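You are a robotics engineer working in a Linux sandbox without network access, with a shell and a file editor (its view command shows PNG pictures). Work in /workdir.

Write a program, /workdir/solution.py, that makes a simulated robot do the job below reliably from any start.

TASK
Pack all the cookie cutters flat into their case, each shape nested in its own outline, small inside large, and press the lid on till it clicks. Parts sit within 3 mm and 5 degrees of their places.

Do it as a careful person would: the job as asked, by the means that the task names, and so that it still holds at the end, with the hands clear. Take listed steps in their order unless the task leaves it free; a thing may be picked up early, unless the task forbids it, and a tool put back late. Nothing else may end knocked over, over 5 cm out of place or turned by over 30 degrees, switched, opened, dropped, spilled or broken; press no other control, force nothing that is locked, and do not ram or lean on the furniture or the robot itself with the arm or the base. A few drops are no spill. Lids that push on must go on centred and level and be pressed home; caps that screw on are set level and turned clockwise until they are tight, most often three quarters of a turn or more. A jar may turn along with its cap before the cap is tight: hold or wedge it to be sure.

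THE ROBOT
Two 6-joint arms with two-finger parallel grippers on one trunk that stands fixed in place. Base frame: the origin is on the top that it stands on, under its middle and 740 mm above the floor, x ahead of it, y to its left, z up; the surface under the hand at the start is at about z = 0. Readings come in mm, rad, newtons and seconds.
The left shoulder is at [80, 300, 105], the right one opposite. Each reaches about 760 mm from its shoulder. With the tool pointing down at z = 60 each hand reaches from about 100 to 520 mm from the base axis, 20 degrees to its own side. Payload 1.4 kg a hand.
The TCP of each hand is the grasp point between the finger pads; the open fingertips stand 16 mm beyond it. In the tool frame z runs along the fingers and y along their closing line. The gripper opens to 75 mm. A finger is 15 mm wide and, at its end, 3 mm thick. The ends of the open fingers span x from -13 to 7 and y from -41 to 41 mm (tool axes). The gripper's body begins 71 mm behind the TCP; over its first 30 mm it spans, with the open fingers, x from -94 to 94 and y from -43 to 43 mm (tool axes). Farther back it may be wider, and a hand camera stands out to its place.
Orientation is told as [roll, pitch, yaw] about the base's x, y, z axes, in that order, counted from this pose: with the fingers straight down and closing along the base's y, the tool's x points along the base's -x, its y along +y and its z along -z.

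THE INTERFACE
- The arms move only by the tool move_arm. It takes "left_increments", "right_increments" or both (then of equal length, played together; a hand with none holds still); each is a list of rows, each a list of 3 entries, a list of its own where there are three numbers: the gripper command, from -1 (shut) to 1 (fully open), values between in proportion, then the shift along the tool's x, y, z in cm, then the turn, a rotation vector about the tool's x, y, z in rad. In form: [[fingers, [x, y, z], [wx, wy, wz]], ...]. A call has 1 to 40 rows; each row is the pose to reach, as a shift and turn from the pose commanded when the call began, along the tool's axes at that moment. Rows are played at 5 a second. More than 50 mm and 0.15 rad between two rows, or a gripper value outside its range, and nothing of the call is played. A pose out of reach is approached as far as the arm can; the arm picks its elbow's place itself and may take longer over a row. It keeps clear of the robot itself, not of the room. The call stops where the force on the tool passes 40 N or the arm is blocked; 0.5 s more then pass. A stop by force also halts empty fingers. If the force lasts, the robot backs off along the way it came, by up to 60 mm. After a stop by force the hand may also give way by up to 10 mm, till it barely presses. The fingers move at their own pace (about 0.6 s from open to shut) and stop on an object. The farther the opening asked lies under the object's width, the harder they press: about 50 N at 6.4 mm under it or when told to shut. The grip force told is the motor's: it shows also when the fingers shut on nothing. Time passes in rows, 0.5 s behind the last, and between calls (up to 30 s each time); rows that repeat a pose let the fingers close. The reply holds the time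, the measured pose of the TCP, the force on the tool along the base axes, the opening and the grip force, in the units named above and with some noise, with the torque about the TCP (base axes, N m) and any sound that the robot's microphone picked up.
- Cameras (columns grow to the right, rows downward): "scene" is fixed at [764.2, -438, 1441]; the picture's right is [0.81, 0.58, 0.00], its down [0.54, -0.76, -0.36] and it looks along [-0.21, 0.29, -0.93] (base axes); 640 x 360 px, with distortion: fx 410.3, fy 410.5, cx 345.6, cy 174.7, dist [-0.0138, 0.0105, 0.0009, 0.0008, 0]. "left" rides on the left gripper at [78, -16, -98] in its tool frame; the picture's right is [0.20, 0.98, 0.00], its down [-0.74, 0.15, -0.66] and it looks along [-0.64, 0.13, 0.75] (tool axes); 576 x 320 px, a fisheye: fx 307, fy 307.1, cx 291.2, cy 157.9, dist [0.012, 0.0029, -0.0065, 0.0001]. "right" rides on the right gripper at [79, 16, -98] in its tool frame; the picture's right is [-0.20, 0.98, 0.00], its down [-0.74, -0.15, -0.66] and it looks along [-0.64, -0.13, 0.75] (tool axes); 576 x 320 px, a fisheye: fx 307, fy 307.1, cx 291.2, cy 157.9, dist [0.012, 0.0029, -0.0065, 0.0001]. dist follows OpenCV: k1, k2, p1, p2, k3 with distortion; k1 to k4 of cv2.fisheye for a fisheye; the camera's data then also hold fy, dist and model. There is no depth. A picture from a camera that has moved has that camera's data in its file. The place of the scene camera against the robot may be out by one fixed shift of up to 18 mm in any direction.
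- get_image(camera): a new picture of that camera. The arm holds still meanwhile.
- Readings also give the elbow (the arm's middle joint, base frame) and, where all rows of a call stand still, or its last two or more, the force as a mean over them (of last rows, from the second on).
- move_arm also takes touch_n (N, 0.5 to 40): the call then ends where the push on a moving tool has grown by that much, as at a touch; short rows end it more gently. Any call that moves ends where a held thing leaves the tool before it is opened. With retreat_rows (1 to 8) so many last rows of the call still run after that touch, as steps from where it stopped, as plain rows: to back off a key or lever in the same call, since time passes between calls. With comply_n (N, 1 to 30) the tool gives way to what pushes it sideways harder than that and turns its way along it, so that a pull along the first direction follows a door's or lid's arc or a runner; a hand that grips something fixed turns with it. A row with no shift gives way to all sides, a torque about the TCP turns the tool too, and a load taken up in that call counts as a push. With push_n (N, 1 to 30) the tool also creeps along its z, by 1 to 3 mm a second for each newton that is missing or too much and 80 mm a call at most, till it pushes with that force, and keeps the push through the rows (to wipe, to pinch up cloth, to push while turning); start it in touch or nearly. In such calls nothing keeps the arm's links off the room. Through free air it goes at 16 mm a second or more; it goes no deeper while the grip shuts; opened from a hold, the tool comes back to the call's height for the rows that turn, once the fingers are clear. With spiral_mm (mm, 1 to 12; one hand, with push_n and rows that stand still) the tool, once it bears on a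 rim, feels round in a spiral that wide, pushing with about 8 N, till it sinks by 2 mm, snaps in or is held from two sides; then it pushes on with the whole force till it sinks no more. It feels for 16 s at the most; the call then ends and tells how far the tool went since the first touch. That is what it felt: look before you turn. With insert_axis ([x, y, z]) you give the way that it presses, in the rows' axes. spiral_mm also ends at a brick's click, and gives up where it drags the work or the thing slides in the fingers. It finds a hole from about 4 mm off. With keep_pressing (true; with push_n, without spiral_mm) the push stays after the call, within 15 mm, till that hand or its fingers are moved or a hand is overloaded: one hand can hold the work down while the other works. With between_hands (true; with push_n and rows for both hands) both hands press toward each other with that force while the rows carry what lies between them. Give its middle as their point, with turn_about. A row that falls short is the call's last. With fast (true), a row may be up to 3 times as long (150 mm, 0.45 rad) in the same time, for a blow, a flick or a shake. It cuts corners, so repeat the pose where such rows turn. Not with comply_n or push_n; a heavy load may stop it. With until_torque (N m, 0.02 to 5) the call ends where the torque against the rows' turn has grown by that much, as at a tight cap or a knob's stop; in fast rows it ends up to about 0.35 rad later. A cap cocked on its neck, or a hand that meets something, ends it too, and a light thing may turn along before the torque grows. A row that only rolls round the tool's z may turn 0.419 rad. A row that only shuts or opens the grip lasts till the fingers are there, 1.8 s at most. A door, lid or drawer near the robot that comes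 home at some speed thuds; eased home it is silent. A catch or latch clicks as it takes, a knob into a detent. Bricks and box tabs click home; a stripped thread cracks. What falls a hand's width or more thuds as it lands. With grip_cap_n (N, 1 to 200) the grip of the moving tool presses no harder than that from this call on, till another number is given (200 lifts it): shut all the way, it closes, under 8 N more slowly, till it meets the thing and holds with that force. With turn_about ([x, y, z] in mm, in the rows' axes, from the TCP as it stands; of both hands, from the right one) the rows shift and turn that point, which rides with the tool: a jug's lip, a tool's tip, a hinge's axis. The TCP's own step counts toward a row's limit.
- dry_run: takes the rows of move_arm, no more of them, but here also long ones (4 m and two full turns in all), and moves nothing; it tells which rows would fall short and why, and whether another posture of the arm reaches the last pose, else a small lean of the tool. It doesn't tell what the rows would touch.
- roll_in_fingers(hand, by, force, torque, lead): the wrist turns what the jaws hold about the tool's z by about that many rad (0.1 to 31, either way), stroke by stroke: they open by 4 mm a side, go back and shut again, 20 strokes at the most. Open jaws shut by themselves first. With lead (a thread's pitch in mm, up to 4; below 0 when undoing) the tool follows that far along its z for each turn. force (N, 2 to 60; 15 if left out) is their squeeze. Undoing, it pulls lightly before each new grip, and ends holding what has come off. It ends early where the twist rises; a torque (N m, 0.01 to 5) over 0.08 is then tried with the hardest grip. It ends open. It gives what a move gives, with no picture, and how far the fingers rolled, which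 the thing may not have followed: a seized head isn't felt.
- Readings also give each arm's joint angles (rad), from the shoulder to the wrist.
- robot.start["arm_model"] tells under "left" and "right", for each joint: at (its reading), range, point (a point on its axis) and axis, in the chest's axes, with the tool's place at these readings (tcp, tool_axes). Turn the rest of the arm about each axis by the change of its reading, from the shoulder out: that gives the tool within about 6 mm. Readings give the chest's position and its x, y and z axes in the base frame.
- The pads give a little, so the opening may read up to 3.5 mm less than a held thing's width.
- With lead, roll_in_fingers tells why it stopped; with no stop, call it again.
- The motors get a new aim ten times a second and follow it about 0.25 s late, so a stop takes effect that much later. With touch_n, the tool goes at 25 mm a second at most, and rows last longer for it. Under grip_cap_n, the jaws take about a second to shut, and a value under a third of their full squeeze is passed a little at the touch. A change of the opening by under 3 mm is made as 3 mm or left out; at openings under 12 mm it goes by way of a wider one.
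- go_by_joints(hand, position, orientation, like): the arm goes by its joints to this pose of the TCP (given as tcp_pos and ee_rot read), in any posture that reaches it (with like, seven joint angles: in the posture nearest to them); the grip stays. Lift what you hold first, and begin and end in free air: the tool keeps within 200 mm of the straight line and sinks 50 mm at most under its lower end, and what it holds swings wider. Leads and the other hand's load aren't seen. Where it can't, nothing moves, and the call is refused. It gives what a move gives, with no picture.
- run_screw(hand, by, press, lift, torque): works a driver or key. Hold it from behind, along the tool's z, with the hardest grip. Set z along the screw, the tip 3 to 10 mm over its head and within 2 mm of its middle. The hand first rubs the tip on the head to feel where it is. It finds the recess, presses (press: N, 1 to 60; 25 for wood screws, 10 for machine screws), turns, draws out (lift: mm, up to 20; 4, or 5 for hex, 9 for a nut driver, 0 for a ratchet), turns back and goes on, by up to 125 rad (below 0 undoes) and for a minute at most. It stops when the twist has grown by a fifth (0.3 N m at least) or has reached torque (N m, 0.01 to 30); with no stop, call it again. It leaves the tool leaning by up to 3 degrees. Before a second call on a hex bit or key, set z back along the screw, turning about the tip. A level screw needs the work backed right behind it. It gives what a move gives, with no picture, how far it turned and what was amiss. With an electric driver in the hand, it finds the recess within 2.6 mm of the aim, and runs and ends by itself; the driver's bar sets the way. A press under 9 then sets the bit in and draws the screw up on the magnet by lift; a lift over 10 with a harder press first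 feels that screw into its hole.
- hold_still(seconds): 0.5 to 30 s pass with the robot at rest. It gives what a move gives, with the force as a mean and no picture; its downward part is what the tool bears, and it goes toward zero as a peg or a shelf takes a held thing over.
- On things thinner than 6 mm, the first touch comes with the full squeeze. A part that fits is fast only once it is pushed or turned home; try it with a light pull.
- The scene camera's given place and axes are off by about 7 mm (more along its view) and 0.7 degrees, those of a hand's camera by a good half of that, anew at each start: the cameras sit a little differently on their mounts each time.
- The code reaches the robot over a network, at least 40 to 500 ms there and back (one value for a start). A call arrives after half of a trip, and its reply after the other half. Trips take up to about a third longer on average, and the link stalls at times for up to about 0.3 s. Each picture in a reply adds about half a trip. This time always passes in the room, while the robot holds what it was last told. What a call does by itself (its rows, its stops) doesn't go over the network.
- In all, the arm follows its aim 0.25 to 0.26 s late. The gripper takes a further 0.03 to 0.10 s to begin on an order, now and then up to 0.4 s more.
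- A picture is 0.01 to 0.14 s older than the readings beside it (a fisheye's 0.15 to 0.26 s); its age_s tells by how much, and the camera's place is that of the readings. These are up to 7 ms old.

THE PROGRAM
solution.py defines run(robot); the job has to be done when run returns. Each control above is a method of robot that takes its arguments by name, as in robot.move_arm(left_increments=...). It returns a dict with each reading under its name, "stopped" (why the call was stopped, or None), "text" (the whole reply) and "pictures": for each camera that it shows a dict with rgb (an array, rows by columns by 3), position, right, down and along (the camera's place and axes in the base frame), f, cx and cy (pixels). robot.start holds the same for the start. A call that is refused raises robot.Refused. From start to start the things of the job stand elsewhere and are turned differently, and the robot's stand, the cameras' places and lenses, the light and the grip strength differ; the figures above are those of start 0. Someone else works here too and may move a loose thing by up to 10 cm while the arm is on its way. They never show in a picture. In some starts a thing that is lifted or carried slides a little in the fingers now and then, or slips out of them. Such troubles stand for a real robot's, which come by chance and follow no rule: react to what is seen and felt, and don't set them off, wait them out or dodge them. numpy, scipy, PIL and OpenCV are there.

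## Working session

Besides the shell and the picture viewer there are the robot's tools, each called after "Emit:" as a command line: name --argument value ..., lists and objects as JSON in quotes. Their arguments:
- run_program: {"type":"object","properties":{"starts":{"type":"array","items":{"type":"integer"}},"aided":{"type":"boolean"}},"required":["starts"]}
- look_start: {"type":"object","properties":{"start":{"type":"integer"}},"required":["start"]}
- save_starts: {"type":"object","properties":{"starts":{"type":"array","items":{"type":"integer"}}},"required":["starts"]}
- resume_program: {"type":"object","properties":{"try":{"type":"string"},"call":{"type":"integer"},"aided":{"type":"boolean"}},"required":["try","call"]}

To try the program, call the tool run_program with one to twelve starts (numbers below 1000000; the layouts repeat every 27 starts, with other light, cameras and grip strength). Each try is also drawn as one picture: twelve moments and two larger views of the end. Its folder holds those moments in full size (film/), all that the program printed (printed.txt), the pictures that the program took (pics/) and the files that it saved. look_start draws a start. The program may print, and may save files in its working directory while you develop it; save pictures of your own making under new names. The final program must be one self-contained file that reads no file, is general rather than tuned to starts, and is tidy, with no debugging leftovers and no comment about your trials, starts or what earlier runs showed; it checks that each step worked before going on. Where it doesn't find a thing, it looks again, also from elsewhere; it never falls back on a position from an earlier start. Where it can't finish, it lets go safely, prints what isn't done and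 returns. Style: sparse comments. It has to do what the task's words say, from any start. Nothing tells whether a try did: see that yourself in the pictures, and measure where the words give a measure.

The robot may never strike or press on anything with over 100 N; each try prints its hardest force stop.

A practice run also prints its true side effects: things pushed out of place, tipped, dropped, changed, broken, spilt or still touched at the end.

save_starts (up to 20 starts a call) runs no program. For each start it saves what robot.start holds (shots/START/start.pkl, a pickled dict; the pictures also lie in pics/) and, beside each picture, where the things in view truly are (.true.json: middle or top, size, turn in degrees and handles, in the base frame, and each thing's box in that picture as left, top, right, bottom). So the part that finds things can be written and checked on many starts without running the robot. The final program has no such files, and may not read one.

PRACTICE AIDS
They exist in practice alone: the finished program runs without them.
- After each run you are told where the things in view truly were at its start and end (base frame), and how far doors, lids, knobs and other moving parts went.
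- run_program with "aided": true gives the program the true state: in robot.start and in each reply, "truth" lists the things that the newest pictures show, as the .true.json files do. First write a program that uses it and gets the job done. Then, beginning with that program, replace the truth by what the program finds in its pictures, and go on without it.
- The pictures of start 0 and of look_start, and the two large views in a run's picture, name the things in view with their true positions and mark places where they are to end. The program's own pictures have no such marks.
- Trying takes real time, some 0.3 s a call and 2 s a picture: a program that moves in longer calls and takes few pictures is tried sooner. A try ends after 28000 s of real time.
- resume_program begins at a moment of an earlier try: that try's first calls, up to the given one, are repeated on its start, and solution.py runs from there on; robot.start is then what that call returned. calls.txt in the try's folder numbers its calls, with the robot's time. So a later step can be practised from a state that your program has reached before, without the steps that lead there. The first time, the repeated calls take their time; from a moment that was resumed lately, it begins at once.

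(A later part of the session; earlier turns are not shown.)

```bash
cd /workdir && wc -l src/*.py && cat src/70_hand.py
```

```text
   124 src/10_head.py
     3 src/15_log.py
   137 src/20_parts.py
   199 src/30_view.py
    66 src/40_kin.py
   306 src/50_arm.py
    95 src/60_table.py
   418 src/62_plan.py
   461 src/70_hand.py
   283 src/75_pack.py
   154 src/80_lid.py
    12 src/90_run.py
  2258 total
# ---------------------------------------------------------------- seeing and handling

ROUGH = (8, 8, 6, 4, 3, 2, 2)


class Worker:
    """One arm at work, with what it knows of the table. The other arm stays folded."""

    def __init__(self, robot):
        self.robot, self.table = robot, Table()
        self.arm, self.idle = Arm(robot, 'left'), Arm(robot, 'right')
        self.main = self.plan = self.goal = self.held = self.sight = None
        self.held_width = self.attempts = 0

    @property
    def grasp(self):
        """The held thing in the tool's frame; sight has it in the camera's."""
        return self.arm.mount() @ self.sight

    def survey(self, picture=None):
        picture = picture or self.robot.get_image(camera='scene')['pictures']['scene']
        arms = self.arm, self.idle
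        balls = np.vstack([POLE] + [arm.balls(arm.q) for arm in arms])
        self.table.update(TopView(View(picture), balls, [arm.chain.base[:2] for arm in arms]))
        if isinstance(self.held, Lid):
            self.table.lid = None
        log('survey', ' '.join(f'{c.level}{(c.shape or "")[:2]}' for c in self.table.loose), self.table.shift())  #D

    def fold(self, arm, radius):
        arm.anchor()
        goal = hand_pose(*arm.chain.base[:2] + (radius, 0), 100, 0, 0)
        if not arm.follow([arm.angles(blend(arm.tool(), goal, s)) for s in np.linspace(0, 1, 6)[1:]]):
            print(f'The {arm.side} arm did not fold all the way.')

    def prepare(self):
        """Folds both arms out of the view, chooses the one nearer to the case and calibrates it there."""
        table = self.table
        if self.main is None:
            self.survey(self.robot.start['pictures']['scene'])
            for radius in (210, 170):
                for arm in (self.arm, self.idle):
                    self.fold(arm, radius)
                self.survey()
                if table.case is not None:
                    break
            else:
                raise Trouble('the case was not found')
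            self.arm, self.idle = sorted((self.arm, self.idle), key=lambda arm: norm(arm.chain.base - table.case[:3, 3]))
            self.main = self.arm
            self.fold(self.idle, 175)
        told = table.case[:2, 3]
        self.calibrate()
        if norm(table.case[:2, 3] - told) < 45:
            table.shifts.append(table.case[:2, 3] - told)
        for place in [cutter.place for cutter in table.loose] + [table.lid] * (table.lid is not None):
            place[:2, 3] += table.shift()
        self.survey()

    def calibrate(self):
        """Looks at the case from three sides, which tells how the arm's readings are off."""
        self.plan = Planner(self.arm, self.idle, self.table)
        self.find_case(fresh=True)
        for roll in (1.3, -1.3):
            if self.go_to_first(self.plan.viewpoints(apply(self.table.case, (0, 0, CASE_FLOOR)), [roll], [85, 110])):
                self.see_case(self.look(), wide=True)

    def change_arms(self):
        if not self.go_to_first([hand_pose(*self.arm.chain.base[:2] + (radius, 0), 100, 0, 0) for radius in (175, 210)]):
            raise Trouble('the arm could not be folded')
        self.arm, self.idle = self.idle, self.arm
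        for cutter in self.table.loose:
            cutter.shape = None
        self.calibrate()

    def nearer_to_idle(self, thing):
        at = thing.place[:2, 3]
        return self.arm is self.main and norm(at - self.idle.chain.base[:2]) < norm(at - self.arm.chain.base[:2])

    def move(self, path, **options):
        if not self.arm.follow(path, **options):
            raise Trouble('the arm was stopped')

    def travel(self, path):
        self.move(path)
        self.arm.anchor()

    def climb(self):
        path = self.plan.climb(self.arm.q)[1:]
        if path:
            self.move(path, step=18)
        if not self.arm.sure:
            self.arm.anchor()

    def way_to(self, q, onward=()):
        """A clear way to the joint angles that the robot has agreed to, or None."""
        if not self.arm.sure:
            self.climb()
        self.goal = self.arm.tool(([q] + list(onward))[-1])
        for path in itertools.islice(self.plan.routes(self.arm.q, q), 12):
            objection = self.arm.objection(path + list(onward))
            if objection != 'way':
                return None if objection else path
        return None

    def go_to_first(self, poses):
        for T in poses[:16]:
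            path = self.way_to(self.arm.angles(T))
            if path:
                self.travel(path)
                return True
        return False

    def go_and_look(self, target, attempt, **options):
        """Takes a picture of a point, from a different side at each attempt."""
        rolls = [(0, .8, -.8, 1.6, -1.6), (.8, 1.6), (-.8, -1.6), (0,)][attempt % 4]
        if self.held is None:
            self.arm.opening = 75.
        if not (self.go_to_first(self.plan.viewpoints(target, rolls, **options))
                or self.go_to_first(self.plan.viewpoints(target))):
            log('no viewpoint', target)  #D
        return self.look()

    def stand_back(self, attempt):
        """Takes a scene picture with the arm out of the way, to one side or the other."""
        swings = np.array([-1.2, .7, -.5, 0])[[attempt % 2, 2, 3]] * np.sign(-self.arm.chain.base[1])
        self.go_to_first([hand_pose(*self.arm.chain.base[:2] + 200 * unit_at(swing), 110, swing, 0) for swing in swings])
        self.survey()

    def look(self):
        return self.arm.look(empty=self.held is None)

    def contents(self, case):
        return [(cutter.body, case @ cutter.place) for nest in self.table.nests.values() for cutter in nest[-1:]]

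    def load_in_view(self):
        return [] if self.held is None else [(self.held.body, self.sight)]

    def see_case(self, view, wide=False, fresh=False):
        """The case in the camera's frame, or None."""
        body, start = case_body(), inv(self.arm.camera()) @ self.table.case

        def fit_from(T, reach):
            T = view.slide(body, T, reach, self.load_in_view() + self.contents(T)) if reach else T
            return view.fit(body, T, (15, 15, 15, .08, .08, .1), ROUGH, self.load_in_view() + self.contents(T))

        fit = fit_from(start, 0)
        if fresh or not fit.good(.62, 60):
            turns = np.arange(4) * PI / 2 if wide and not any(self.table.nests.values()) else [0]
            fits = [fit_from(start @ flat(0, 0, turn + more), 80 if wide else 40)
                    for turn in turns for more in ((0, .14, -.14) if wide else [0])]
            fit = best_fit(fits + [fit], 50)
        log('case', fit.share, fit.count, twist(inv(start) @ fit.place) * [1, 1, 1, 1e3, 1e3, 1e3], quiet=True)  #D
        if not fit.good(.5, 50):
            return None
        self.table.case, self.table.trust['case'] = self.arm.learn('case', fit, fresh), .68
        return fit.place

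    def find_case(self, fresh=False):
        for attempt in range(5):
            view = self.go_and_look(apply(self.table.case, (0, 0, CASE_FLOOR)), attempt, heights=(110, 150))
            if self.see_case(view, True, fresh) is not None:
                return
            self.table.trust['case'] = .35
            self.stand_back(attempt)
        raise Trouble('the case was not found')

    def match_cutter(self, view, level, near, radius, foot):
        """The best fit and the shape of a cutter of that size that lies on the table or, with a foot over 0, on a thing."""
        table, camera = self.table, self.arm.camera()
        case = inv(camera) @ table.case
        others = self.contents(case) + [(case_body(), case)] if foot else []
        packed = [apply(table.case, c.place[:3, 3])[:2] for nest in table.nests.values() for c in nest if c.level == level]

        def covers(xy):
            if not foot:
                return table.covers(xy, 6)
            return sum((norm(xy - at) < 34 - NEST_STEP * level for at in packed), ~table.covers(xy, 45)) > 0

        def best(starts, spread):
            fits = [(view.fit(cutter_body(shape, level), inv(camera) @ T, spread, others=others), shape) for shape, T in starts]
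            return max(fits, key=lambda f: f[0].share * (f[0].count > 30), default=(Fit(None, 0, 0, None), None))

        guesses = view.guess_cutters(camera, level, table.missing(level), near, radius, foot, covers)
        fit, shape = best(guesses[:6], (8, 8, 5, .04, .04, .2))
        if guesses and not fit.good(.72):
            tilts = [pose(HEIGHT * UP + z * UP, np.r_[turn, 0]) @ pose(-HEIGHT * UP)
                     for z in (5, 18) for turn in np.vstack([[0, 0], circle(.33, 6)])]
            fit, shape = best([(shape, T @ tilt) for shape, T in guesses[:3] for tilt in tilts], (10, 10, 10, .2, .2, .2))
        log('spot', level, near, foot, shape, fit.share, fit.count)  #D
        return fit, shape

    def spot_cutter(self, view, level, near, radius):
        """The cutter of that size that shows around a point, or None. The table takes note of it."""
        table = self.table
        for foot in (0., CASE_RIDGE)[:1 + table.covers(near, radius)]:
            fit, shape = self.match_cutter(view, level, near, radius, foot)
            if fit.good(.72) and norm(fit.place[:3, 3]) < 400:
                break
        else:
            return None
        cutter = Cutter(level, None, shape)
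        self.note(cutter, fit, fresh=True)
        for old in [c for c in table.loose if c.level == level]:
            if old.shape == shape or norm((old.place - cutter.place)[:2, 3]) < 32:
                table.loose.remove(old)
                if not old.shape and not foot:
                    table.shifts.append(table.shift() + (cutter.place - old.place)[:2, 3])
        table.loose.append(cutter)
        return cutter

    def note(self, cutter, fit, fresh=False):
        place = self.arm.camera() @ fit.place
        if abs(place[2, 3]) < 10 + 5 * fresh and tilt_of(place) < .08 and not self.table.covers(place[:2, 3]):
            self.arm.learn('thing', fit, fresh)
            place = self.arm.camera() @ fit.place
        cutter.place = levelled(place, place[2, 3]) if tilt_of(place) < .06 else place

    def see_again(self, cutter):
        view, back = self.look(), inv(self.arm.camera())
        others = self.contents(back @ self.table.case) + [(case_body(), back @ self.table.case)]
        for slide in (False, True):
            start = view.slide(cutter.body, back @ cutter.place, 30) if slide else back @ cutter.place
            fit = view.fit(cutter.body, start, (8, 8, 6, .04, .04, .1), ROUGH, others)
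            log('again', fit.share, fit.count, twist(inv(back @ cutter.place) @ fit.place) * [1, 1, 1, 1e3, 1e3, 1e3], quiet=True)  #D
            if fit.good(.62 if slide else .7):
                return self.note(cutter, fit)
        trouble, cutter.shape = Trouble(f'the {cutter} is not where it was'), None
        raise trouble

    def see_held(self, view, case=None, known=True):
        """Measures how the thing sits in the fingers. A faint picture does not overrule a known pose."""
        body, start = self.held.body, self.sight
        others = [] if case is None else self.contents(case) + [(case_body(), case)]
        fit = view.fit(body, start, (4, 4, 4, .08, .08, .1), ROUGH, others)
        if not fit.good(.78):
            pad = inv(self.arm.mount()) @ PAD
            starts = [view.slide(body, pad @ pose(turn=(0, turn, 0)) @ inv(pad) @ start, 30)
                      for turn in (0, .2, -.2, .4, -.4)]
            starts += [pad @ flat(0, 0, turn, 6) @ inv(pad) @ start for turn in (0, .08, -.08)]
            for _ in range(2):
                fit = best_fit([view.fit(body, T, (8, 8, 8, .2, .2, .2), ROUGH, others) for T in starts] + [fit])
                starts = [fit.place]
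            steady = view.fit(body, start, (.1, .1, .1, .002, .002, .002), (2, 2), others)
            log('steady', steady.share, fit.share, quiet=True)  #D
            if known and steady.share > max(fit.share - .17, .3):
                return
        log('held', fit.share, fit.count, twist(inv(start) @ fit.place) * [1, 1, 1, 1e3, 1e3, 1e3], quiet=True)  #D
        if not fit.good(.55):
            raise Trouble(f'the {self.held} does not show in the fingers')
        self.sight = fit.place

    def holds(self):
        """Whether the thing is still in the fingers."""
        if self.held_width > 20 and self.arm.width < 8:
            return False
        try:
            self.see_held(self.look())
        except Trouble:
            return self.arm.width > 8
        return True

    def hover(self, thing, grips):
        """Goes to just over the first grip that has a clear way, and returns that grip or None."""
        for grip in grips:
            goal = self.arm.angles(thing.place @ inv(grip.open) @ grip.back)
            path = self.way_to(self.plan.lifted(goal, 34), [goal])
            if path:
                log('pick', str(thing), thing.place[:3, 3], 'cost', grip.cost, 'q', goal * 1000, 'tilt', tilt_of(inv(grip.open) @ DOWN), grip.opening)  #D
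                self.arm.opening = grip.opening
                self.travel(path)
                return grip
        return None

    def reach(self, thing, grips, see):
        """Sets the open fingers about a thing. grips() plans for its place, and see() measures that anew."""
        arm, plan = self.arm, self.plan
        for _ in range(2):
            grip = self.hover(thing, grips())
            if grip is None:
                return None
            see(thing)
            goal = arm.angles(thing.place @ inv(grip.open) @ grip.back)
            off = norm((arm.tool() - arm.tool(goal))[:2, 3])
            if arm.chain.margin(goal) > .018 and off < (30 if grip.foot is None else 6):
                break
        if arm.chain.margin(goal) < .018 or off > 30:
            raise Trouble(f'the {thing} is not where it was')
        if off > 8:
            self.move([plan.lifted(goal, 34)], step=12)
        self.move([plan.lifted(goal, rise) for rise in (28, 19, 10, 0)], step=12)
        see(thing)
        tolerance = np.array([2, 2, 1.2, .05, .05, 1 if thing.shape in ('round', 'lid') else .06])
        if grip.foot is not None:
            arrived = self.creep(thing, grip)
        else:
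            if grip.back[2, 3]:
                arm.trim(inv(grip.back) @ grip.open, thing.place, tolerance * [3, 1.5, 2, 2, 2, 2], 2)
                self.glide(thing.place @ inv(grip.open), -grip.back[2, 3])
                tolerance *= 2
            log('at grasp', arm.miss(grip.open, thing.place) * [1, 1, 1, 1e3, 1e3, 1e3])  #D
            arm.trim(grip.open, thing.place, tolerance)
            log('at grasp', arm.miss(grip.open, thing.place) * [1, 1, 1, 1e3, 1e3, 1e3])  #D
            arrived = norm(arm.miss(grip.open, thing.place) / tolerance) < 2.6
        if not arrived:
            self.back_off(grip)
            raise Trouble(f'the fingers did not get down beside the {thing}')
        return grip

    def creep(self, cutter, grip):
        """Slides the lower fingertip over the table up to the wall: the shoulder bears down while the wrist leans out."""
        arm, tip, joints, order = self.arm, grip.open @ grip.foot, np.eye(6)[[0, 1, 3]], None
        for attempt in range(9):
            foot = cutter.place @ grip.foot
            miss = arm.miss(tip, foot)[:3]
            log('creep', miss, tilt_of(arm.tool() @ DOWN), cutter.place[:3, 3], tilt_of(cutter.place), arm.motor * 1000, (arm.aim - arm.motor) * 1000)  #D
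            if miss[0] > -1.6 - .15 * attempt and (miss[2] < 4 or miss[0] > 1.5):
                return miss[2] < 4 and abs(miss[1]) < 4.5
            J = np.array([arm.miss(tip, foot, arm.q + 1e-5 * e)[:3] - miss for e in joints]).T / 1e-5
            step = np.linalg.solve(J, -miss * [1, 1, 0]) @ joints
            if order is None and abs(step[0]) > .0018 and attempt < 3:
                arm.nudge(step * joints[0])
            else:
                if order is None:
                    order = arm.motor + arm.friction(arm.drag, joints[1], arm.q) + arm.shoulder_turn(foot, miss[2] + 6)
                else:
                    order = order + arm.shoulder_turn(foot, .7 * max(miss[2] - 1.5, 0))
                    order += step * min(.8, .025 / abs(step[3])) * (miss[2] < 6)
                if not arm.play(arm.spaced([arm.aim, order], 8, False) + [order] * 2):
                    return False
            self.see_again(cutter)
        return False

    def glide(self, goal, length):
        """Goes the last stretch along the fingers in steps, each making up for the miss of the one before."""
        arm, lead = self.arm, np.zeros(3)
        for left in np.linspace(length - 9, 0, int(length / 7)):
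            stop = goal @ pose((0, 0, -left))
            self.move([arm.angles(pose(lead) @ stop)], step=6, free=False)
            lead += (stop - arm.tool())[:3, 3]
            log('glide', (stop - arm.tool())[:3, 3], arm.q[2])  #D
            lead -= stop[:3, 2] * (lead @ stop[:3, 2]) / 2

    def back_off(self, grip):
        arm = self.arm
        arm.grip(grip.opening)
        if grip.back[2, 3]:
            self.move([arm.angles(arm.tool() @ grip.back)], step=6, free=False)

    def shut(self, thing, grip, force):
        arm = self.arm
        if grip.foot is not None:  # a cutter that is pressed onto the table as it tips up would shoot away
            arm.play([arm.motor + [0, 0, 0, .02, 0, 0]])
            log('dipped', arm.miss(grip.open, thing.place) * [1, 1, 1, 1e3, 1e3, 1e3])  #D
            arm.grip(0, grip_cap_n=6.)
        arm.grip(0, grip_cap_n=force)
        log('take', str(thing), grip.width, arm.width, arm.miss(grip.open, thing.place)[:3])  #D
        if not -7 < arm.width - grip.width < 5:
            self.back_off(grip)
            raise Trouble(f'the fingers missed the {thing}')

    def pick(self, thing, grips, see):
        """Takes a thing, lifts it and looks how it sits. False if there is no way to it."""
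        arm, grip = self.arm, self.reach(thing, grips, see)
        if grip is None:
            return False
        self.shut(thing, grip, 200. if thing.shape == 'lid' else 18.)
        self.held, self.sight, self.held_width, self.attempts = thing, inv(arm.mount()) @ grip.shut, arm.width, 0
        self.plan.carry(grip.shut, thing.outline)
        self.table.remove(thing)
        self.climb()
        self.see_held(self.look(), known=False)
        self.plan.carry(self.grasp, thing.outline)
        return True

    def let_go(self, rise=34.):
        arm, self.held = self.arm, None
        self.plan.carry()
        arm.grip(arm.width + 14)
        self.move([self.plan.lifted(arm.q, rise * s) for s in (.3, .6, 1)], step=12)

    def free_places(self, radius):
        """Spots of bare table in easy reach, with room for a thing of that radius."""
        table, base = self.table, self.main.chain.base[:2]
        xy = base + np.vstack([circle(r, int(r / 6)) for r in range(240, 580, 35)])
        inner = morph(table.top.top, cv2.MORPH_ERODE, 2 * radius + 40)
        xy = xy[inner[cell(xy - table.shift())] & (norm(xy) > radius + 110) & (xy[:, 0] > base[0])
                & (norm(xy - self.arm.chain.base[:2]) < 580) & (norm(xy - self.idle.tool()[:2, 3]) > radius + 130)]
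        room = table.room(np.c_[xy, np.zeros(len(xy))], ['table']) - radius
        return xy[room > 18], room[room > 18]

    def set_aside(self, handy):
        """Stands the held thing on a free spot, if possible in a pose that is handy for the next grip."""
        arm, plan, thing = self.arm, self.plan, self.held
        now, options = arm.tool() @ self.grasp, []
        xy, room = self.free_places(thing.radius)
        costs = 40 / room + norm(xy - now[:2, 3]) / 200 + np.abs(norm(xy - self.main.chain.base[:2]) - 380) / 100
        for k in np.argsort(costs)[:24]:
            for yaw in np.arange(12) * PI / 6:
                place = flat(*xy[k], yaw)
                options.append((costs[k] + plan.rate(place @ inv(self.grasp), arm.width + 14), place))
        places = [place for cost, place in sorted(options, key=lambda o: o[0]) if cost < np.inf]
        plan.carry()
        best = list(itertools.islice(filter(handy, places[:24]), 1))
        plan.carry(self.grasp, thing.outline)
        for place in best + places[:12]:
            path = self.way_to(plan.lifted(arm.angles(place @ inv(self.grasp)), 36))
            if path:
                break
        else:
            raise Trouble(f'there is no free spot for the {thing}')
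        log('aside', place[:2, 3], len(best))  #D
        self.travel(path)
        if not self.holds():
            raise Trouble(f'the {thing} has slipped out')
        goal = arm.angles(place @ inv(self.grasp))
        self.move([plan.lifted(goal, rise) for rise in (20, 10, 0)], step=10, free=False)
        log('put down', arm.miss(self.grasp, place) * [1, 1, 1, 1e3, 1e3, 1e3])  #D
        self.table.add(thing, levelled(arm.tool() @ self.grasp))
        self.let_go()

    def recover(self):
        """Gets back to a known state after a trouble."""
        arm, table, thing = self.arm, self.table, self.held
        if self.plan is None:
            return
        self.plan.shunned += [] if self.goal is None else [self.goal]
        if thing is not None:
            arm.grip(0)
            if not self.holds():
                print(f'The {thing} has slipped out of the fingers.')
                table.add(thing if thing.shape == 'lid' else Cutter(thing.level, None), levelled(arm.tool() @ self.grasp))
                self.held = None
                self.plan.carry()
        self.climb()
        self.survey()

    def persist(self, step, tries):
        """Repeats a step that went wrong."""
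        for attempt in range(tries):
            try:
                if attempt:
                    self.recover()
                return step()
            except (Trouble, self.robot.Refused) as trouble:
                log('TROUBLE', trouble)  #D
                if attempt == tries - 1:
                    raise Trouble(trouble)
                print(f'Trying again: {trouble}.')

    def let_go_safely(self):
        try:
            self.persist(lambda: self.held is None or self.set_aside(lambda place: True), 3)
        except Trouble:
            height = (self.arm.tool() @ self.grasp)[2, 3]
            self.arm.follow([self.plan.lifted(self.arm.q, -height * s) for s in (.3, .6, 1)], step=8, free=False)
            self.arm.grip(75)
            self.held = None
        if self.plan is not None:
            self.arm.follow(self.plan.climb(self.arm.q), step=18)
```

```bash
cd /workdir && cat dev/x.py dev/m3.py dev/m1.py dev/build.sh dev/harness.py dev/ed.py
```

```text
AIM=[-0.0802, 1.2758, 0.72077, 0.24407, -0.24987, -1.83265]; NAME='small round'
def script(arm,show):
    arm.play([np.r_[arm.aim[:3], arm.motor[3] + .045, arm.aim[4:]]])
    arm.grip(18); show(18)
    q=arm.motor.copy(); arm.play([q]); show('relaxed')
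    for o in (15,12,9,6,0):
        arm.opening=o; arm.play([q-np.eye(6)[3]*(18-max(o,3))/480]*2,grip_cap_n=18.); show(o)
    arm.follow([arm.angles(raised(arm.tool(),20))],step=8,free=False); show('up')
LIMIT=260
def dev_main(robot):
    P=Closer(robot); P.prepare(); print('calls',len(LOG))
    def far():
        return [c for c in P.table.loose if P.plan.polar(c.place[:2,3])[1]>675 and not P.nearer_to_idle(c) and not getattr(c,'done',0)]
    def step():
        if P.held is None:
            if not far(): return True
            P.fetch(max(far(),key=lambda c:P.plan.polar(c.place[:2,3])[1]))
        if P.held is not None:
            c=P.held; print('got',c,P.arm.width); P.set_aside(lambda place:True); c.done=1; P.survey()
    for k in range(5):
        if P.persist(step,4): break
LIMIT=1600
def dev_main(robot): real_run(robot)
#!/bin/bash
cd /workdir; cat src/[0-9]*.py > dev/sol.py; cp dev/sol.py solution.py
[ -n "$1" ] && cat "$@" >> solution.py
python3 -m py_compile solution.py

import pickle, time, traceback
LOG=[]; LIMIT=900
class Spy:
    def __init__(s,robot): s.r=robot; s.start=robot.start; s.Refused=robot.Refused
    def __getattr__(s,name):
        def f(**kw):
            t=time.time()
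            if len(LOG)>LIMIT: raise RuntimeError('call limit')
            try: r=getattr(s.r,name)(**kw)
            except s.Refused as e: LOG.append(dict(call=name,kw=kw,refused=str(e))); raise
            k=dict(r)
            if 'pictures' in k: k['pictures']={c:dict(p,rgb=cv2.imencode('.png',np.asarray(p['rgb']))[1]) for c,p in k['pictures'].items()}
            LOG.append(dict(call=name,kw=kw,r=k,dt=time.time()-t))
            if name=='get_image': log('#%d'%len(LOG),kw['camera'])
            return r
        return f
real_run=run
def run(robot):
    t=time.time()
    try: dev_main(Spy(robot))
    except Exception: log(traceback.format_exc()); print(traceback.format_exc()[-200:])
    finally:
        print('calls',len(LOG),'real',round(time.time()-t))
        if True:
            pickle.dump((robot.start,LOG),open('log.pkl','wb')); open('log.txt','w').write('\n'.join(LINES))
def sub(f,a,b,n=1):
    f='/workdir/src/'+f; s=open(f).read(); assert s.count(a)>=1,(f,a); open(f,'w').write(s.replace(a,b) if n==0 else s.replace(a,b,n))
def between(f,a,b,new):
    """replaces from the start of a up to the start of b"""
    f='/workdir/src/'+f; s=open(f).read(); i=s.index(a); j=s.index(b,i) if b else len(s); open(f,'w').write(s[:i]+new+s[j:])
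```

```bash
cd /workdir && cat src/10_head.py src/50_arm.py
```

```text
"""Packs nested cookie cutters into their case and presses the lid on.

Lengths are in mm, angles in rad. Poses are 4x4 matrices.
"""
import functools
import itertools

import cv2
import numpy as np
from scipy.spatial.transform import Rotation

PI = np.pi
UP = np.array([0., 0., 1.])


class Trouble(Exception):
    """A step did not work."""


# ---------------------------------------------------------------- geometry

def pose(p=(0, 0, 0), turn=(0, 0, 0)):
    T = np.eye(4)
    T[:3, :3] = cv2.Rodrigues(np.array(turn, float))[0]
    T[:3, 3] = p
    return T


def flat(x, y, yaw=0., z=0.):
    return pose((x, y, z), (0, 0, yaw))


def inv(T):
    out = np.eye(4)
    out[:3, :3] = T[:3, :3].T
    out[:3, 3] = -T[:3, 3] @ T[:3, :3]
    return out


def apply(T, X):
    return np.asarray(X, float) @ T[:3, :3].T + T[:3, 3]


def turn_of(T):
    return Rotation.from_matrix(T[:3, :3]).as_rotvec()


def twist(T):
    return np.r_[T[:3, 3], turn_of(T)]


def yaw_of(T):
    return np.arctan2(T[1, 0] - T[0, 1], T[0, 0] + T[1, 1])


def tilt_of(T):
    return np.arccos(np.clip(T[2, 2], -1, 1))


def levelled(T, z=0.):
    return flat(T[0, 3], T[1, 3], yaw_of(T), z)


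def raised(T, dz):
    return pose((0, 0, dz)) @ T


def gap(A, B):
    """Distance and angle between two poses."""
    d = twist(inv(A) @ B)
    return norm(d[:3]), norm(d[3:])


def blend(A, B, s):
    T = A @ pose(turn=s * turn_of(inv(A) @ B))
    T[:3, 3] = A[:3, 3] + s * (B[:3, 3] - A[:3, 3])
    return T


def wrap(a, period=2 * PI):
    return (a + period / 2) % period - period / 2


def norm(v):
    return np.linalg.norm(v, axis=-1)


def unit(v):
    return v / (norm(v)[..., None] + 1e-12)


def unit_at(angle):
    return np.array([np.cos(angle), np.sin(angle)])


def dot(a, b):
    return (a * b).sum(-1)


def ramp(v, low, high):
    return np.clip((v - low) / (high - low), 0, 1)


def circle(radius, count=24):
    a = np.arange(count) * 2 * PI / count
    return radius * np.c_[np.cos(a), np.sin(a)]


def square(half):
    return half * np.array([[1., 1], [-1, 1], [-1, -1], [1, -1]])


def dense(P, count):
    """A polygon with that many points on each side."""
    return np.vstack([P + s * (np.roll(P, -1, 0) - P) for s in np.arange(count) / count])


def grown(P, d):
    """A counter-clockwise polygon with its sides moved outward by d."""
    n = unit(np.roll(P, -1, 0) - P)[:, ::-1] * [1, -1]
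    m = np.roll(n, 1, 0)
    return P + d * (n + m) / (1 + dot(n, m))[:, None]


class Joints:
    """Drives an arm by its joint angles, allowing for the friction and the play of its gears."""

    PLAY = np.array([2.6, 0, 0, 0, 0, 0]) / 1000
    GAIN = np.array([.6, .8, 1.1, .45, .4, .6])
    SCATTER = np.array([2.5, 3., 2.8, 1.2, 1.5, 2.5]) / 1000
    STIFFNESS = np.array([80, 80, 80, 12, 10, 10]) * 1000

    def __init__(self, robot, side):
        self.robot, self.side, self.chain = robot, side, Chain(robot.start, side)
        self.drag = np.array([[4, 14, 9, 9, 8, 8], [4, 17, 17, 9, 8, 8]]) / 1000
        self.stick = np.array([[5, 22, 14, 10, 13, 15], [5, 29, 21, 11, 13, 15]]) / 1000
        self.opening, self.q, self.heard = 75., np.zeros(6), ''
        self.read(robot.start)
        self.aim, self.sure = self.motor, False

    def read(self, reply):
        q = np.array(reply[self.side + '_joint angles'])[[0, 1, 3, 4, 5, 6]] - [0, 0, 0, 0, PI / 2, 0]
        if self.side == 'left':
            q *= [-1, 1, 1, 1, -1, -1]
        weight = np.array([10, 10, 10, 1500, 1500, 1500])
        J = self.chain.jacobian(q) * weight[:, None]
        miss = twist(inv(self.chain.forward(q)) @ read_pose(reply, self.side)) * weight
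        self.motor = q + np.linalg.solve(J.T @ J + 2000 ** 2 * np.eye(6), J.T @ miss)
        self.q = np.clip(self.q, self.motor - self.PLAY, self.motor + self.PLAY)
        self.width = reply[self.side + '_finger_gap']
        self.heard += ' '.join(line for line in reply.get('text', '').splitlines() if 'heard' in line)
        self.reply = reply

    def balls(self, q):
        """Centres and radii of balls that enclose the arm."""
        hand = apply(self.chain.forward(q), [[-35, 0, -95], [0, 0, 0], [80, 0, -105]])
        line = np.vstack([self.chain.base * [1, 1, 0], self.chain.base, self.chain.joints(q), hand])
        line = np.c_[line, (35, 40, 42, 40, 45, 60, 40, 30)]
        return (line[:-1] + np.linspace(0, 1, 7)[:, None, None] * np.diff(line, axis=0)).reshape(-1, 4)

    def anchor(self):
        """Makes the commanded pose known again, by an absolute order to stay in place."""
        q = np.clip(self.motor, self.chain.low + [.03, .03, .05, .03, .03, .03], self.chain.high - .03)
        T = self.chain.forward(q)
        angles = Rotation.from_matrix((T @ DOWN)[:3, :3]).as_euler('xyz')
        try:
            self.read(self.robot.go_by_joints(hand=self.side, position=T[:3, 3].tolist(), orientation=angles.tolist(),
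                                              like=list(self.reply[self.side + '_joint angles'])))
        except self.robot.Refused:
            log('ANCHOR refused')  #D
            return
        self.aim, self.sure = q, True

    def rows(self, path):
        back, rows, turn = inv(self.chain.forward(self.aim)), [], np.zeros(3)
        for q in path:
            d = twist(back @ self.chain.forward(q))
            turn = min(d[3:], d[3:] - 2 * PI * unit(d[3:]), key=lambda w: norm(w - turn))
            rows.append([self.opening / 37.5 - 1, (d[:3] / 10).tolist(), turn.tolist()])
        return {self.side + '_increments': rows}

    def objection(self, path):
        """What the robot has against a path: None, or 'way', or 'end' if its last pose is at fault."""
        text = self.robot.dry_run(**self.rows(path[::-(len(path) // 38 + 1)][::-1]))['text']
        log('dry', text[:200], quiet=True) if 'short' in text else 0  #D
        return None if 'short' not in text else 'end' if 'no clear posture' in text else 'way'

    def play(self, path, **options):
        """Plays joint angles as rows and tells whether they ran to their end."""
        for k in range(0, len(path), 24):
            part = np.clip(path[k:k + 24], self.chain.low + .002, self.chain.high - .002)
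            self.read(self.robot.move_arm(**self.rows(part), **options))
            self.aim = part[-1]
            if self.reply['stopped'] or 'out of reach' in self.reply['text'] or 'short' in self.reply['text']:
                log('STOP', self.reply['text'].split('_elbow')[-1].replace('\n', ' ')[:400])  #D
                self.aim, self.sure = self.motor, False
                return False
        return True

    def grip(self, opening, **options):
        self.opening = min(opening, 75.)
        self.play([self.aim], **options)

    def spaced(self, path, step, careful=True):
        """The path after its first point, cut into rows of at most step mm."""
        fine = [a + (b - a) * k / 4 for a, b in zip(path, path[1:]) for k in range(4)] + path[-1:]
        poses = [self.chain.forward(q) for q in fine]
        sizes = [max(np.multiply(gap(A, B), (1, 330))) for A, B in zip(poses, poses[1:])]
        # Quick moves of a stretched arm read as a large force.
        sizes = np.maximum(sizes, [np.abs(b - a)[1:3].max() * 300 / max(a[2] - FOREARM_BEND, .15) * careful
                                   for a, b in zip(fine, fine[1:])])
        length = np.r_[0, np.cumsum(sizes) + 1e-6 * np.arange(1, len(fine))]
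        marks = np.linspace(0, length[-1], int(length[-1] / step) + 2)[1:]
        return list(np.array([np.interp(marks, length, column) for column in np.array(fine).T]).T)

    def friction(self, table, way, q):
        """How far an order has to lead each joint that goes that way. The shoulder's friction grows with its load."""
        return way * table[(way < 0).astype(int), range(6)] * [1, 1.25 * self.chain.loads(q)[0] + .25, 1, 1, 1, 1]

    def follow(self, path, step=38., free=True, **options):
        """Runs through joint angles, leading each joint by its friction, which it learns in free air."""
        link, way, legs = self.q, np.zeros(6), [[self.aim]]
        for q in path:
            change = q - link
            if (change * way < -.002)[1:3].any():  # a heavy joint has to arrive before it turns back
                legs.append(legs[-1][-1:])
            way = np.where(np.abs(change) > .002, np.sign(change), way)
            link = np.where(np.abs(change) > .002, q, link)
            legs[-1].append(q + self.friction(self.drag, way, q) + way * self.PLAY)
        self.q = self.q - 10 * way
        done = self.play([q for leg in legs for q in self.spaced(leg, step) + leg[-1:] * 2], **options)
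        log('follow', (self.q - path[-1]) * 1000, way.astype(int), quiet=True)  #D
        if done and free:
            short = (path[-1] - self.q) * way * (np.abs(change) > .008)
            self.drag[(way < 0).astype(int), range(6)] += np.clip(.3 * short, -.003, .003)
        return done

    def pressed(self, q, force):
        """The order that makes the tool bear down with that force where it rests at q."""
        return q - force * self.chain.jacobian(q)[:3].T @ self.chain.forward(q)[2, :3] / self.STIFFNESS

    def nudge(self, change, free=True):
        """Shifts joints by small angles with one pulse just past their static friction."""
        before, sign, way, joint = self.motor, np.sign(change), (change < 0).astype(int), np.arange(6)
        turn = np.where(change != 0, self.q + change + sign * self.PLAY - before, 0)
        push = self.friction(self.stick, sign, before) + turn / self.GAIN
        if not self.play(self.spaced([self.aim, before + push], 46., False) + [before + turn] * 2):
            raise Trouble('the arm was stopped')
        short = (before + turn - self.motor) * sign * free
        log('nudge', turn * 1000, (self.motor - before) * 1000, self.stick[way, joint] * abs(sign) * 1000, quiet=True)  #D
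        self.stick[way, joint] = np.clip(self.stick[way, joint] + np.clip(.6 * short / self.GAIN, -.006, .005), 0, .06)

    def best_nudge(self, J, miss):
        """The joint shifts that best undo a weighted miss, given that each shift scatters."""
        best, least, size = np.zeros(6), dot(miss, miss), dot(J.T, J.T)
        for used in itertools.product((False, True), repeat=6):
            used = np.array(used)
            if used.any():
                A, change = J[:, used], np.zeros(6)
                change[used] = np.linalg.solve(A.T @ A + np.diag(.012 * size[used] + 1), A.T @ miss)
                cost = norm(J @ change - miss) ** 2 + dot(size, used * self.SCATTER ** 2 + .012 * change ** 2)
                if cost < least:
                    best, least = change, cost
        return best


FINGER = np.array([[16, -7.1, 5.5, 2.1], [-15.2, -30, 8, 6.2], [-49.8, -47, 8.3, 20.5], [-63.7, -64, 9.7, 24]])


def finger_solids(side, width):
    """A finger as three wedges, in the tool's frame."""
    cuts = np.array([[[x, side * (width / 2 + .8 + y), z] for x in (back, front) for y in (0, thick)]
                     for z, back, front, thick in FINGER])
    return np.concatenate([cuts[:-1], cuts[1:]], axis=1)


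class Arm(Joints):
    """An arm that learns from its camera how its true pose differs from the readings.

    The state of the Kalman filter: joint offsets (6), sag under load (3), the
    camera's seat (6), and x, y, yaw of the case (3) and of one other thing (3).
    """

    SLOT = {'case': slice(15, 18), 'thing': slice(18, 21)}

    def __init__(self, robot, side):
        super().__init__(robot, side)
        self.state = np.r_[np.zeros(6), .018, -.03, .03, np.zeros(12)]
        self.cover = np.diag(np.r_[.002, [.04] * 5, .012, .025, .03, [4.] * 3, [.007] * 3, [1e3] * 6] ** 2)
        self.seat, self.seated = pose((79, 16 if side == 'right' else -16, -98)), False
        self.last_look = self.q

    def offsets(self, q, state):
        return state[:6] + np.r_[0, state[6:9] * (self.chain.loads(q) - [.6, .35, 0]), 0, 0]

    def tool(self, q=None, state=None):
        q, state = self.q if q is None else q, self.state if state is None else state
        return self.chain.forward(q + self.offsets(q, state))

    def mount(self, state=None):
        state = self.state if state is None else state
        return pose(state[9:12], state[12:15]) @ self.seat

    def camera(self):
        return self.tool() @ self.mount()

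    def angles(self, T):
        """The readings at which the tool truly has pose T."""
        q = self.chain.inverse(T)
        return q - self.offsets(q - self.state[:6], self.state)

    def margin(self, T):
        """How far the joints stay from their ends at pose T, both truly and as they read."""
        return min(self.chain.margin(self.angles(T)), (self.chain.inverse(T)[2] - FOREARM_BEND - .1) / 2)

    def loosen(self):
        """Allows for a change of the joints' offsets, as under a new load."""
        self.cover[:6, :6] += np.diag([.002, .008, .008, .012, .008, .008]) ** 2

    def look(self, empty):
        """A picture of the hand's camera, with the gripper marked as blocking it."""
        view = View(self.robot.get_image(camera=self.side)['pictures'][self.side])
        if not self.seated:
            self.seat, self.seated = inv(read_pose(self.reply, self.side)) @ view.told, True
        moved, self.last_look = np.abs(self.q - self.last_look).sum(), self.q
        self.cover[:12, :12] += np.diag([.002] * 6 + [0] * 3 + [.25] * 3) ** 2 * moved
        if empty and self.width > 12:
            for side in (-1, 1):
                self.find_fingertip(view, finger_solids(side, self.width))
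        solids = np.vstack([finger_solids(side, self.width) for side in (-1, 1)])
        mask = view.paint(apply(inv(self.mount()), solids))
        mask[PALM_ROW + 3:, 100:480] = 1
        view.blocked = cv2.dilate(mask, np.ones((7, 7), np.uint8)).astype(np.float32)
        view.mount, view.slot = self.mount(), (self.width / 2 + 2) * (self.width > 28)
        return view

    def correct(self, predict, noise, gate):
        """One iterated Kalman step; predict gives the miss for a state."""
        state = self.state
        for _ in range(3):
            miss = predict(state)
            J = np.array([predict(state + 1e-5 * e) - miss for e in np.eye(len(state))]).T / 1e-5
            S = J @ self.cover @ J.T + noise(J)
            miss = miss + J @ (self.state - state)
            K = np.linalg.solve(S, J @ self.cover).T
            state = self.state - K @ miss
        if miss @ np.linalg.solve(S, miss) > gate ** 2:
            return False
        self.state, self.cover = state, self.cover - K @ S @ K.T
        return True

    def find_fingertip(self, view, solids):
        """Learns the camera's seat, which changes a little with the posture, from where a fingertip shows."""
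        def pixel(state):
            return view.pixel(apply(inv(self.mount(state)), solids[0, :4].mean(0)))

        tip = pixel(self.state)
        u, v = (tip - [20, 16]).astype(int)
        shape = view.paint(apply(inv(self.mount()), solids), (u, v), (40, 44), 8).astype(np.float32)
        shape = cv2.GaussianBlur(cv2.resize(shape, (40, 44), interpolation=cv2.INTER_AREA), (0, 0), .7)
        window = cv2.GaussianBlur(view.rgb[v - 26:v + 70, u - 26:u + 66].max(2), (0, 0), .7)
        edge, slope = np.dstack(np.gradient(-shape)), np.dstack(np.gradient(window))
        slope /= np.sqrt(cv2.dilate(dot(slope, slope), np.ones((5, 5))) + 9)[..., None]
        score = cv2.matchTemplate(slope, edge, cv2.TM_CCORR) * norm(edge).max() / dot(edge, edge).sum()
        _, best, _, at = cv2.minMaxLoc(cv2.resize(score, None, fx=10, fy=10, interpolation=cv2.INTER_CUBIC))
        seen = tip + (np.array(at) + .5) / 10 - 26.5
        took = best > .92 and self.correct(lambda state: pixel(state) - seen, lambda J: np.eye(2) * .7 ** 2, 4)  #D
        log('tip', best, seen - tip, took, self.state[9:12], quiet=True)  #D
        return  #D
        if best > .92:
            self.correct(lambda state: pixel(state) - seen, lambda J: np.eye(2) * .7 ** 2, 4)

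    def place_of(self, slot, state=None):
        return flat(*(self.state if state is None else state)[self.SLOT[slot]])

    def learn(self, slot, fit, fresh=False):
        """Takes in the sight of a thing that stands flat on the table, and tells where it is."""
        def miss(state):
            return twist(inv(fit.place) @ inv(self.tool(self.q, state) @ self.mount(state)) @ self.place_of(slot, state))

        def noise(J):
            play = J[:, :6] * np.array([3, 1, 1, 1.5, 2, 2]) / 1000
            floor = np.array([.3, .3, .6, .006, .006, .004]) ** 2
            return 3 * np.linalg.inv(fit.information) + np.diag(floor) + play @ play.T

        part = self.SLOT[slot]
        self.cover[part, part] += np.diag([1, 1, .02]) ** 2 * (slot == 'thing')
        if fresh or not self.correct(miss, noise, 6):
            T = self.camera() @ fit.place
            self.state[part] = T[0, 3], T[1, 3], yaw_of(T)
            self.cover[part] = self.cover[:, part] = 0
            self.cover[part, part] = np.diag([100., 100., .3]) ** 2
            self.correct(miss, noise, 6)
        return self.place_of(slot)

    def miss(self, point, goal, q=None):
        """How a frame that rides on the tool lies off a goal, along and about the goal's axes."""
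        return twist(inv(goal) @ self.tool(q) @ point)

    def trim(self, point, goal, tolerance, tries=4):
        """Nudges on till the readings have the frame within the tolerance of the goal."""
        for _ in range(tries):
            now = self.miss(point, goal)
            if norm(now / tolerance) < 1:
                break
            J = np.array([self.miss(point, goal, self.q + 1e-5 * e) - now for e in np.eye(6)]).T / 1e-5
            now[2] = np.clip(now[2], -7, 7)
            change = self.best_nudge(J / np.c_[tolerance], -now / tolerance)
            if not change.any():
                break
            self.nudge(change * min(1, .04 / np.abs(change).max()))

    def shoulder_turn(self, T, drop):
        """The change of the joints that lowers pose T by the shoulder alone."""
        return np.eye(6)[1] * drop / (norm(T[:2, 3] - self.chain.base[:2]) - SHOULDER)

    def swung(self, T, rise):
        return self.tool(self.q - self.shoulder_turn(T, rise)) @ inv(self.tool()) @ T

    def sink(self, point, goal):
        """Brings a frame to the goal's height by the shoulder alone, in short steps, unless the other joints yield."""
        start = self.q
        for attempt in range(5):
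            height = self.miss(point, goal)[2]
            yielded = gap(self.tool(np.r_[self.q[0], start[1], self.q[2:]]), self.tool(start))[0]
            if abs(height) < 1.2 or height > 0 and yielded > 1.5:
                break
            self.nudge(self.shoulder_turn(goal, min(height, 4.)), free=attempt == 0)
```

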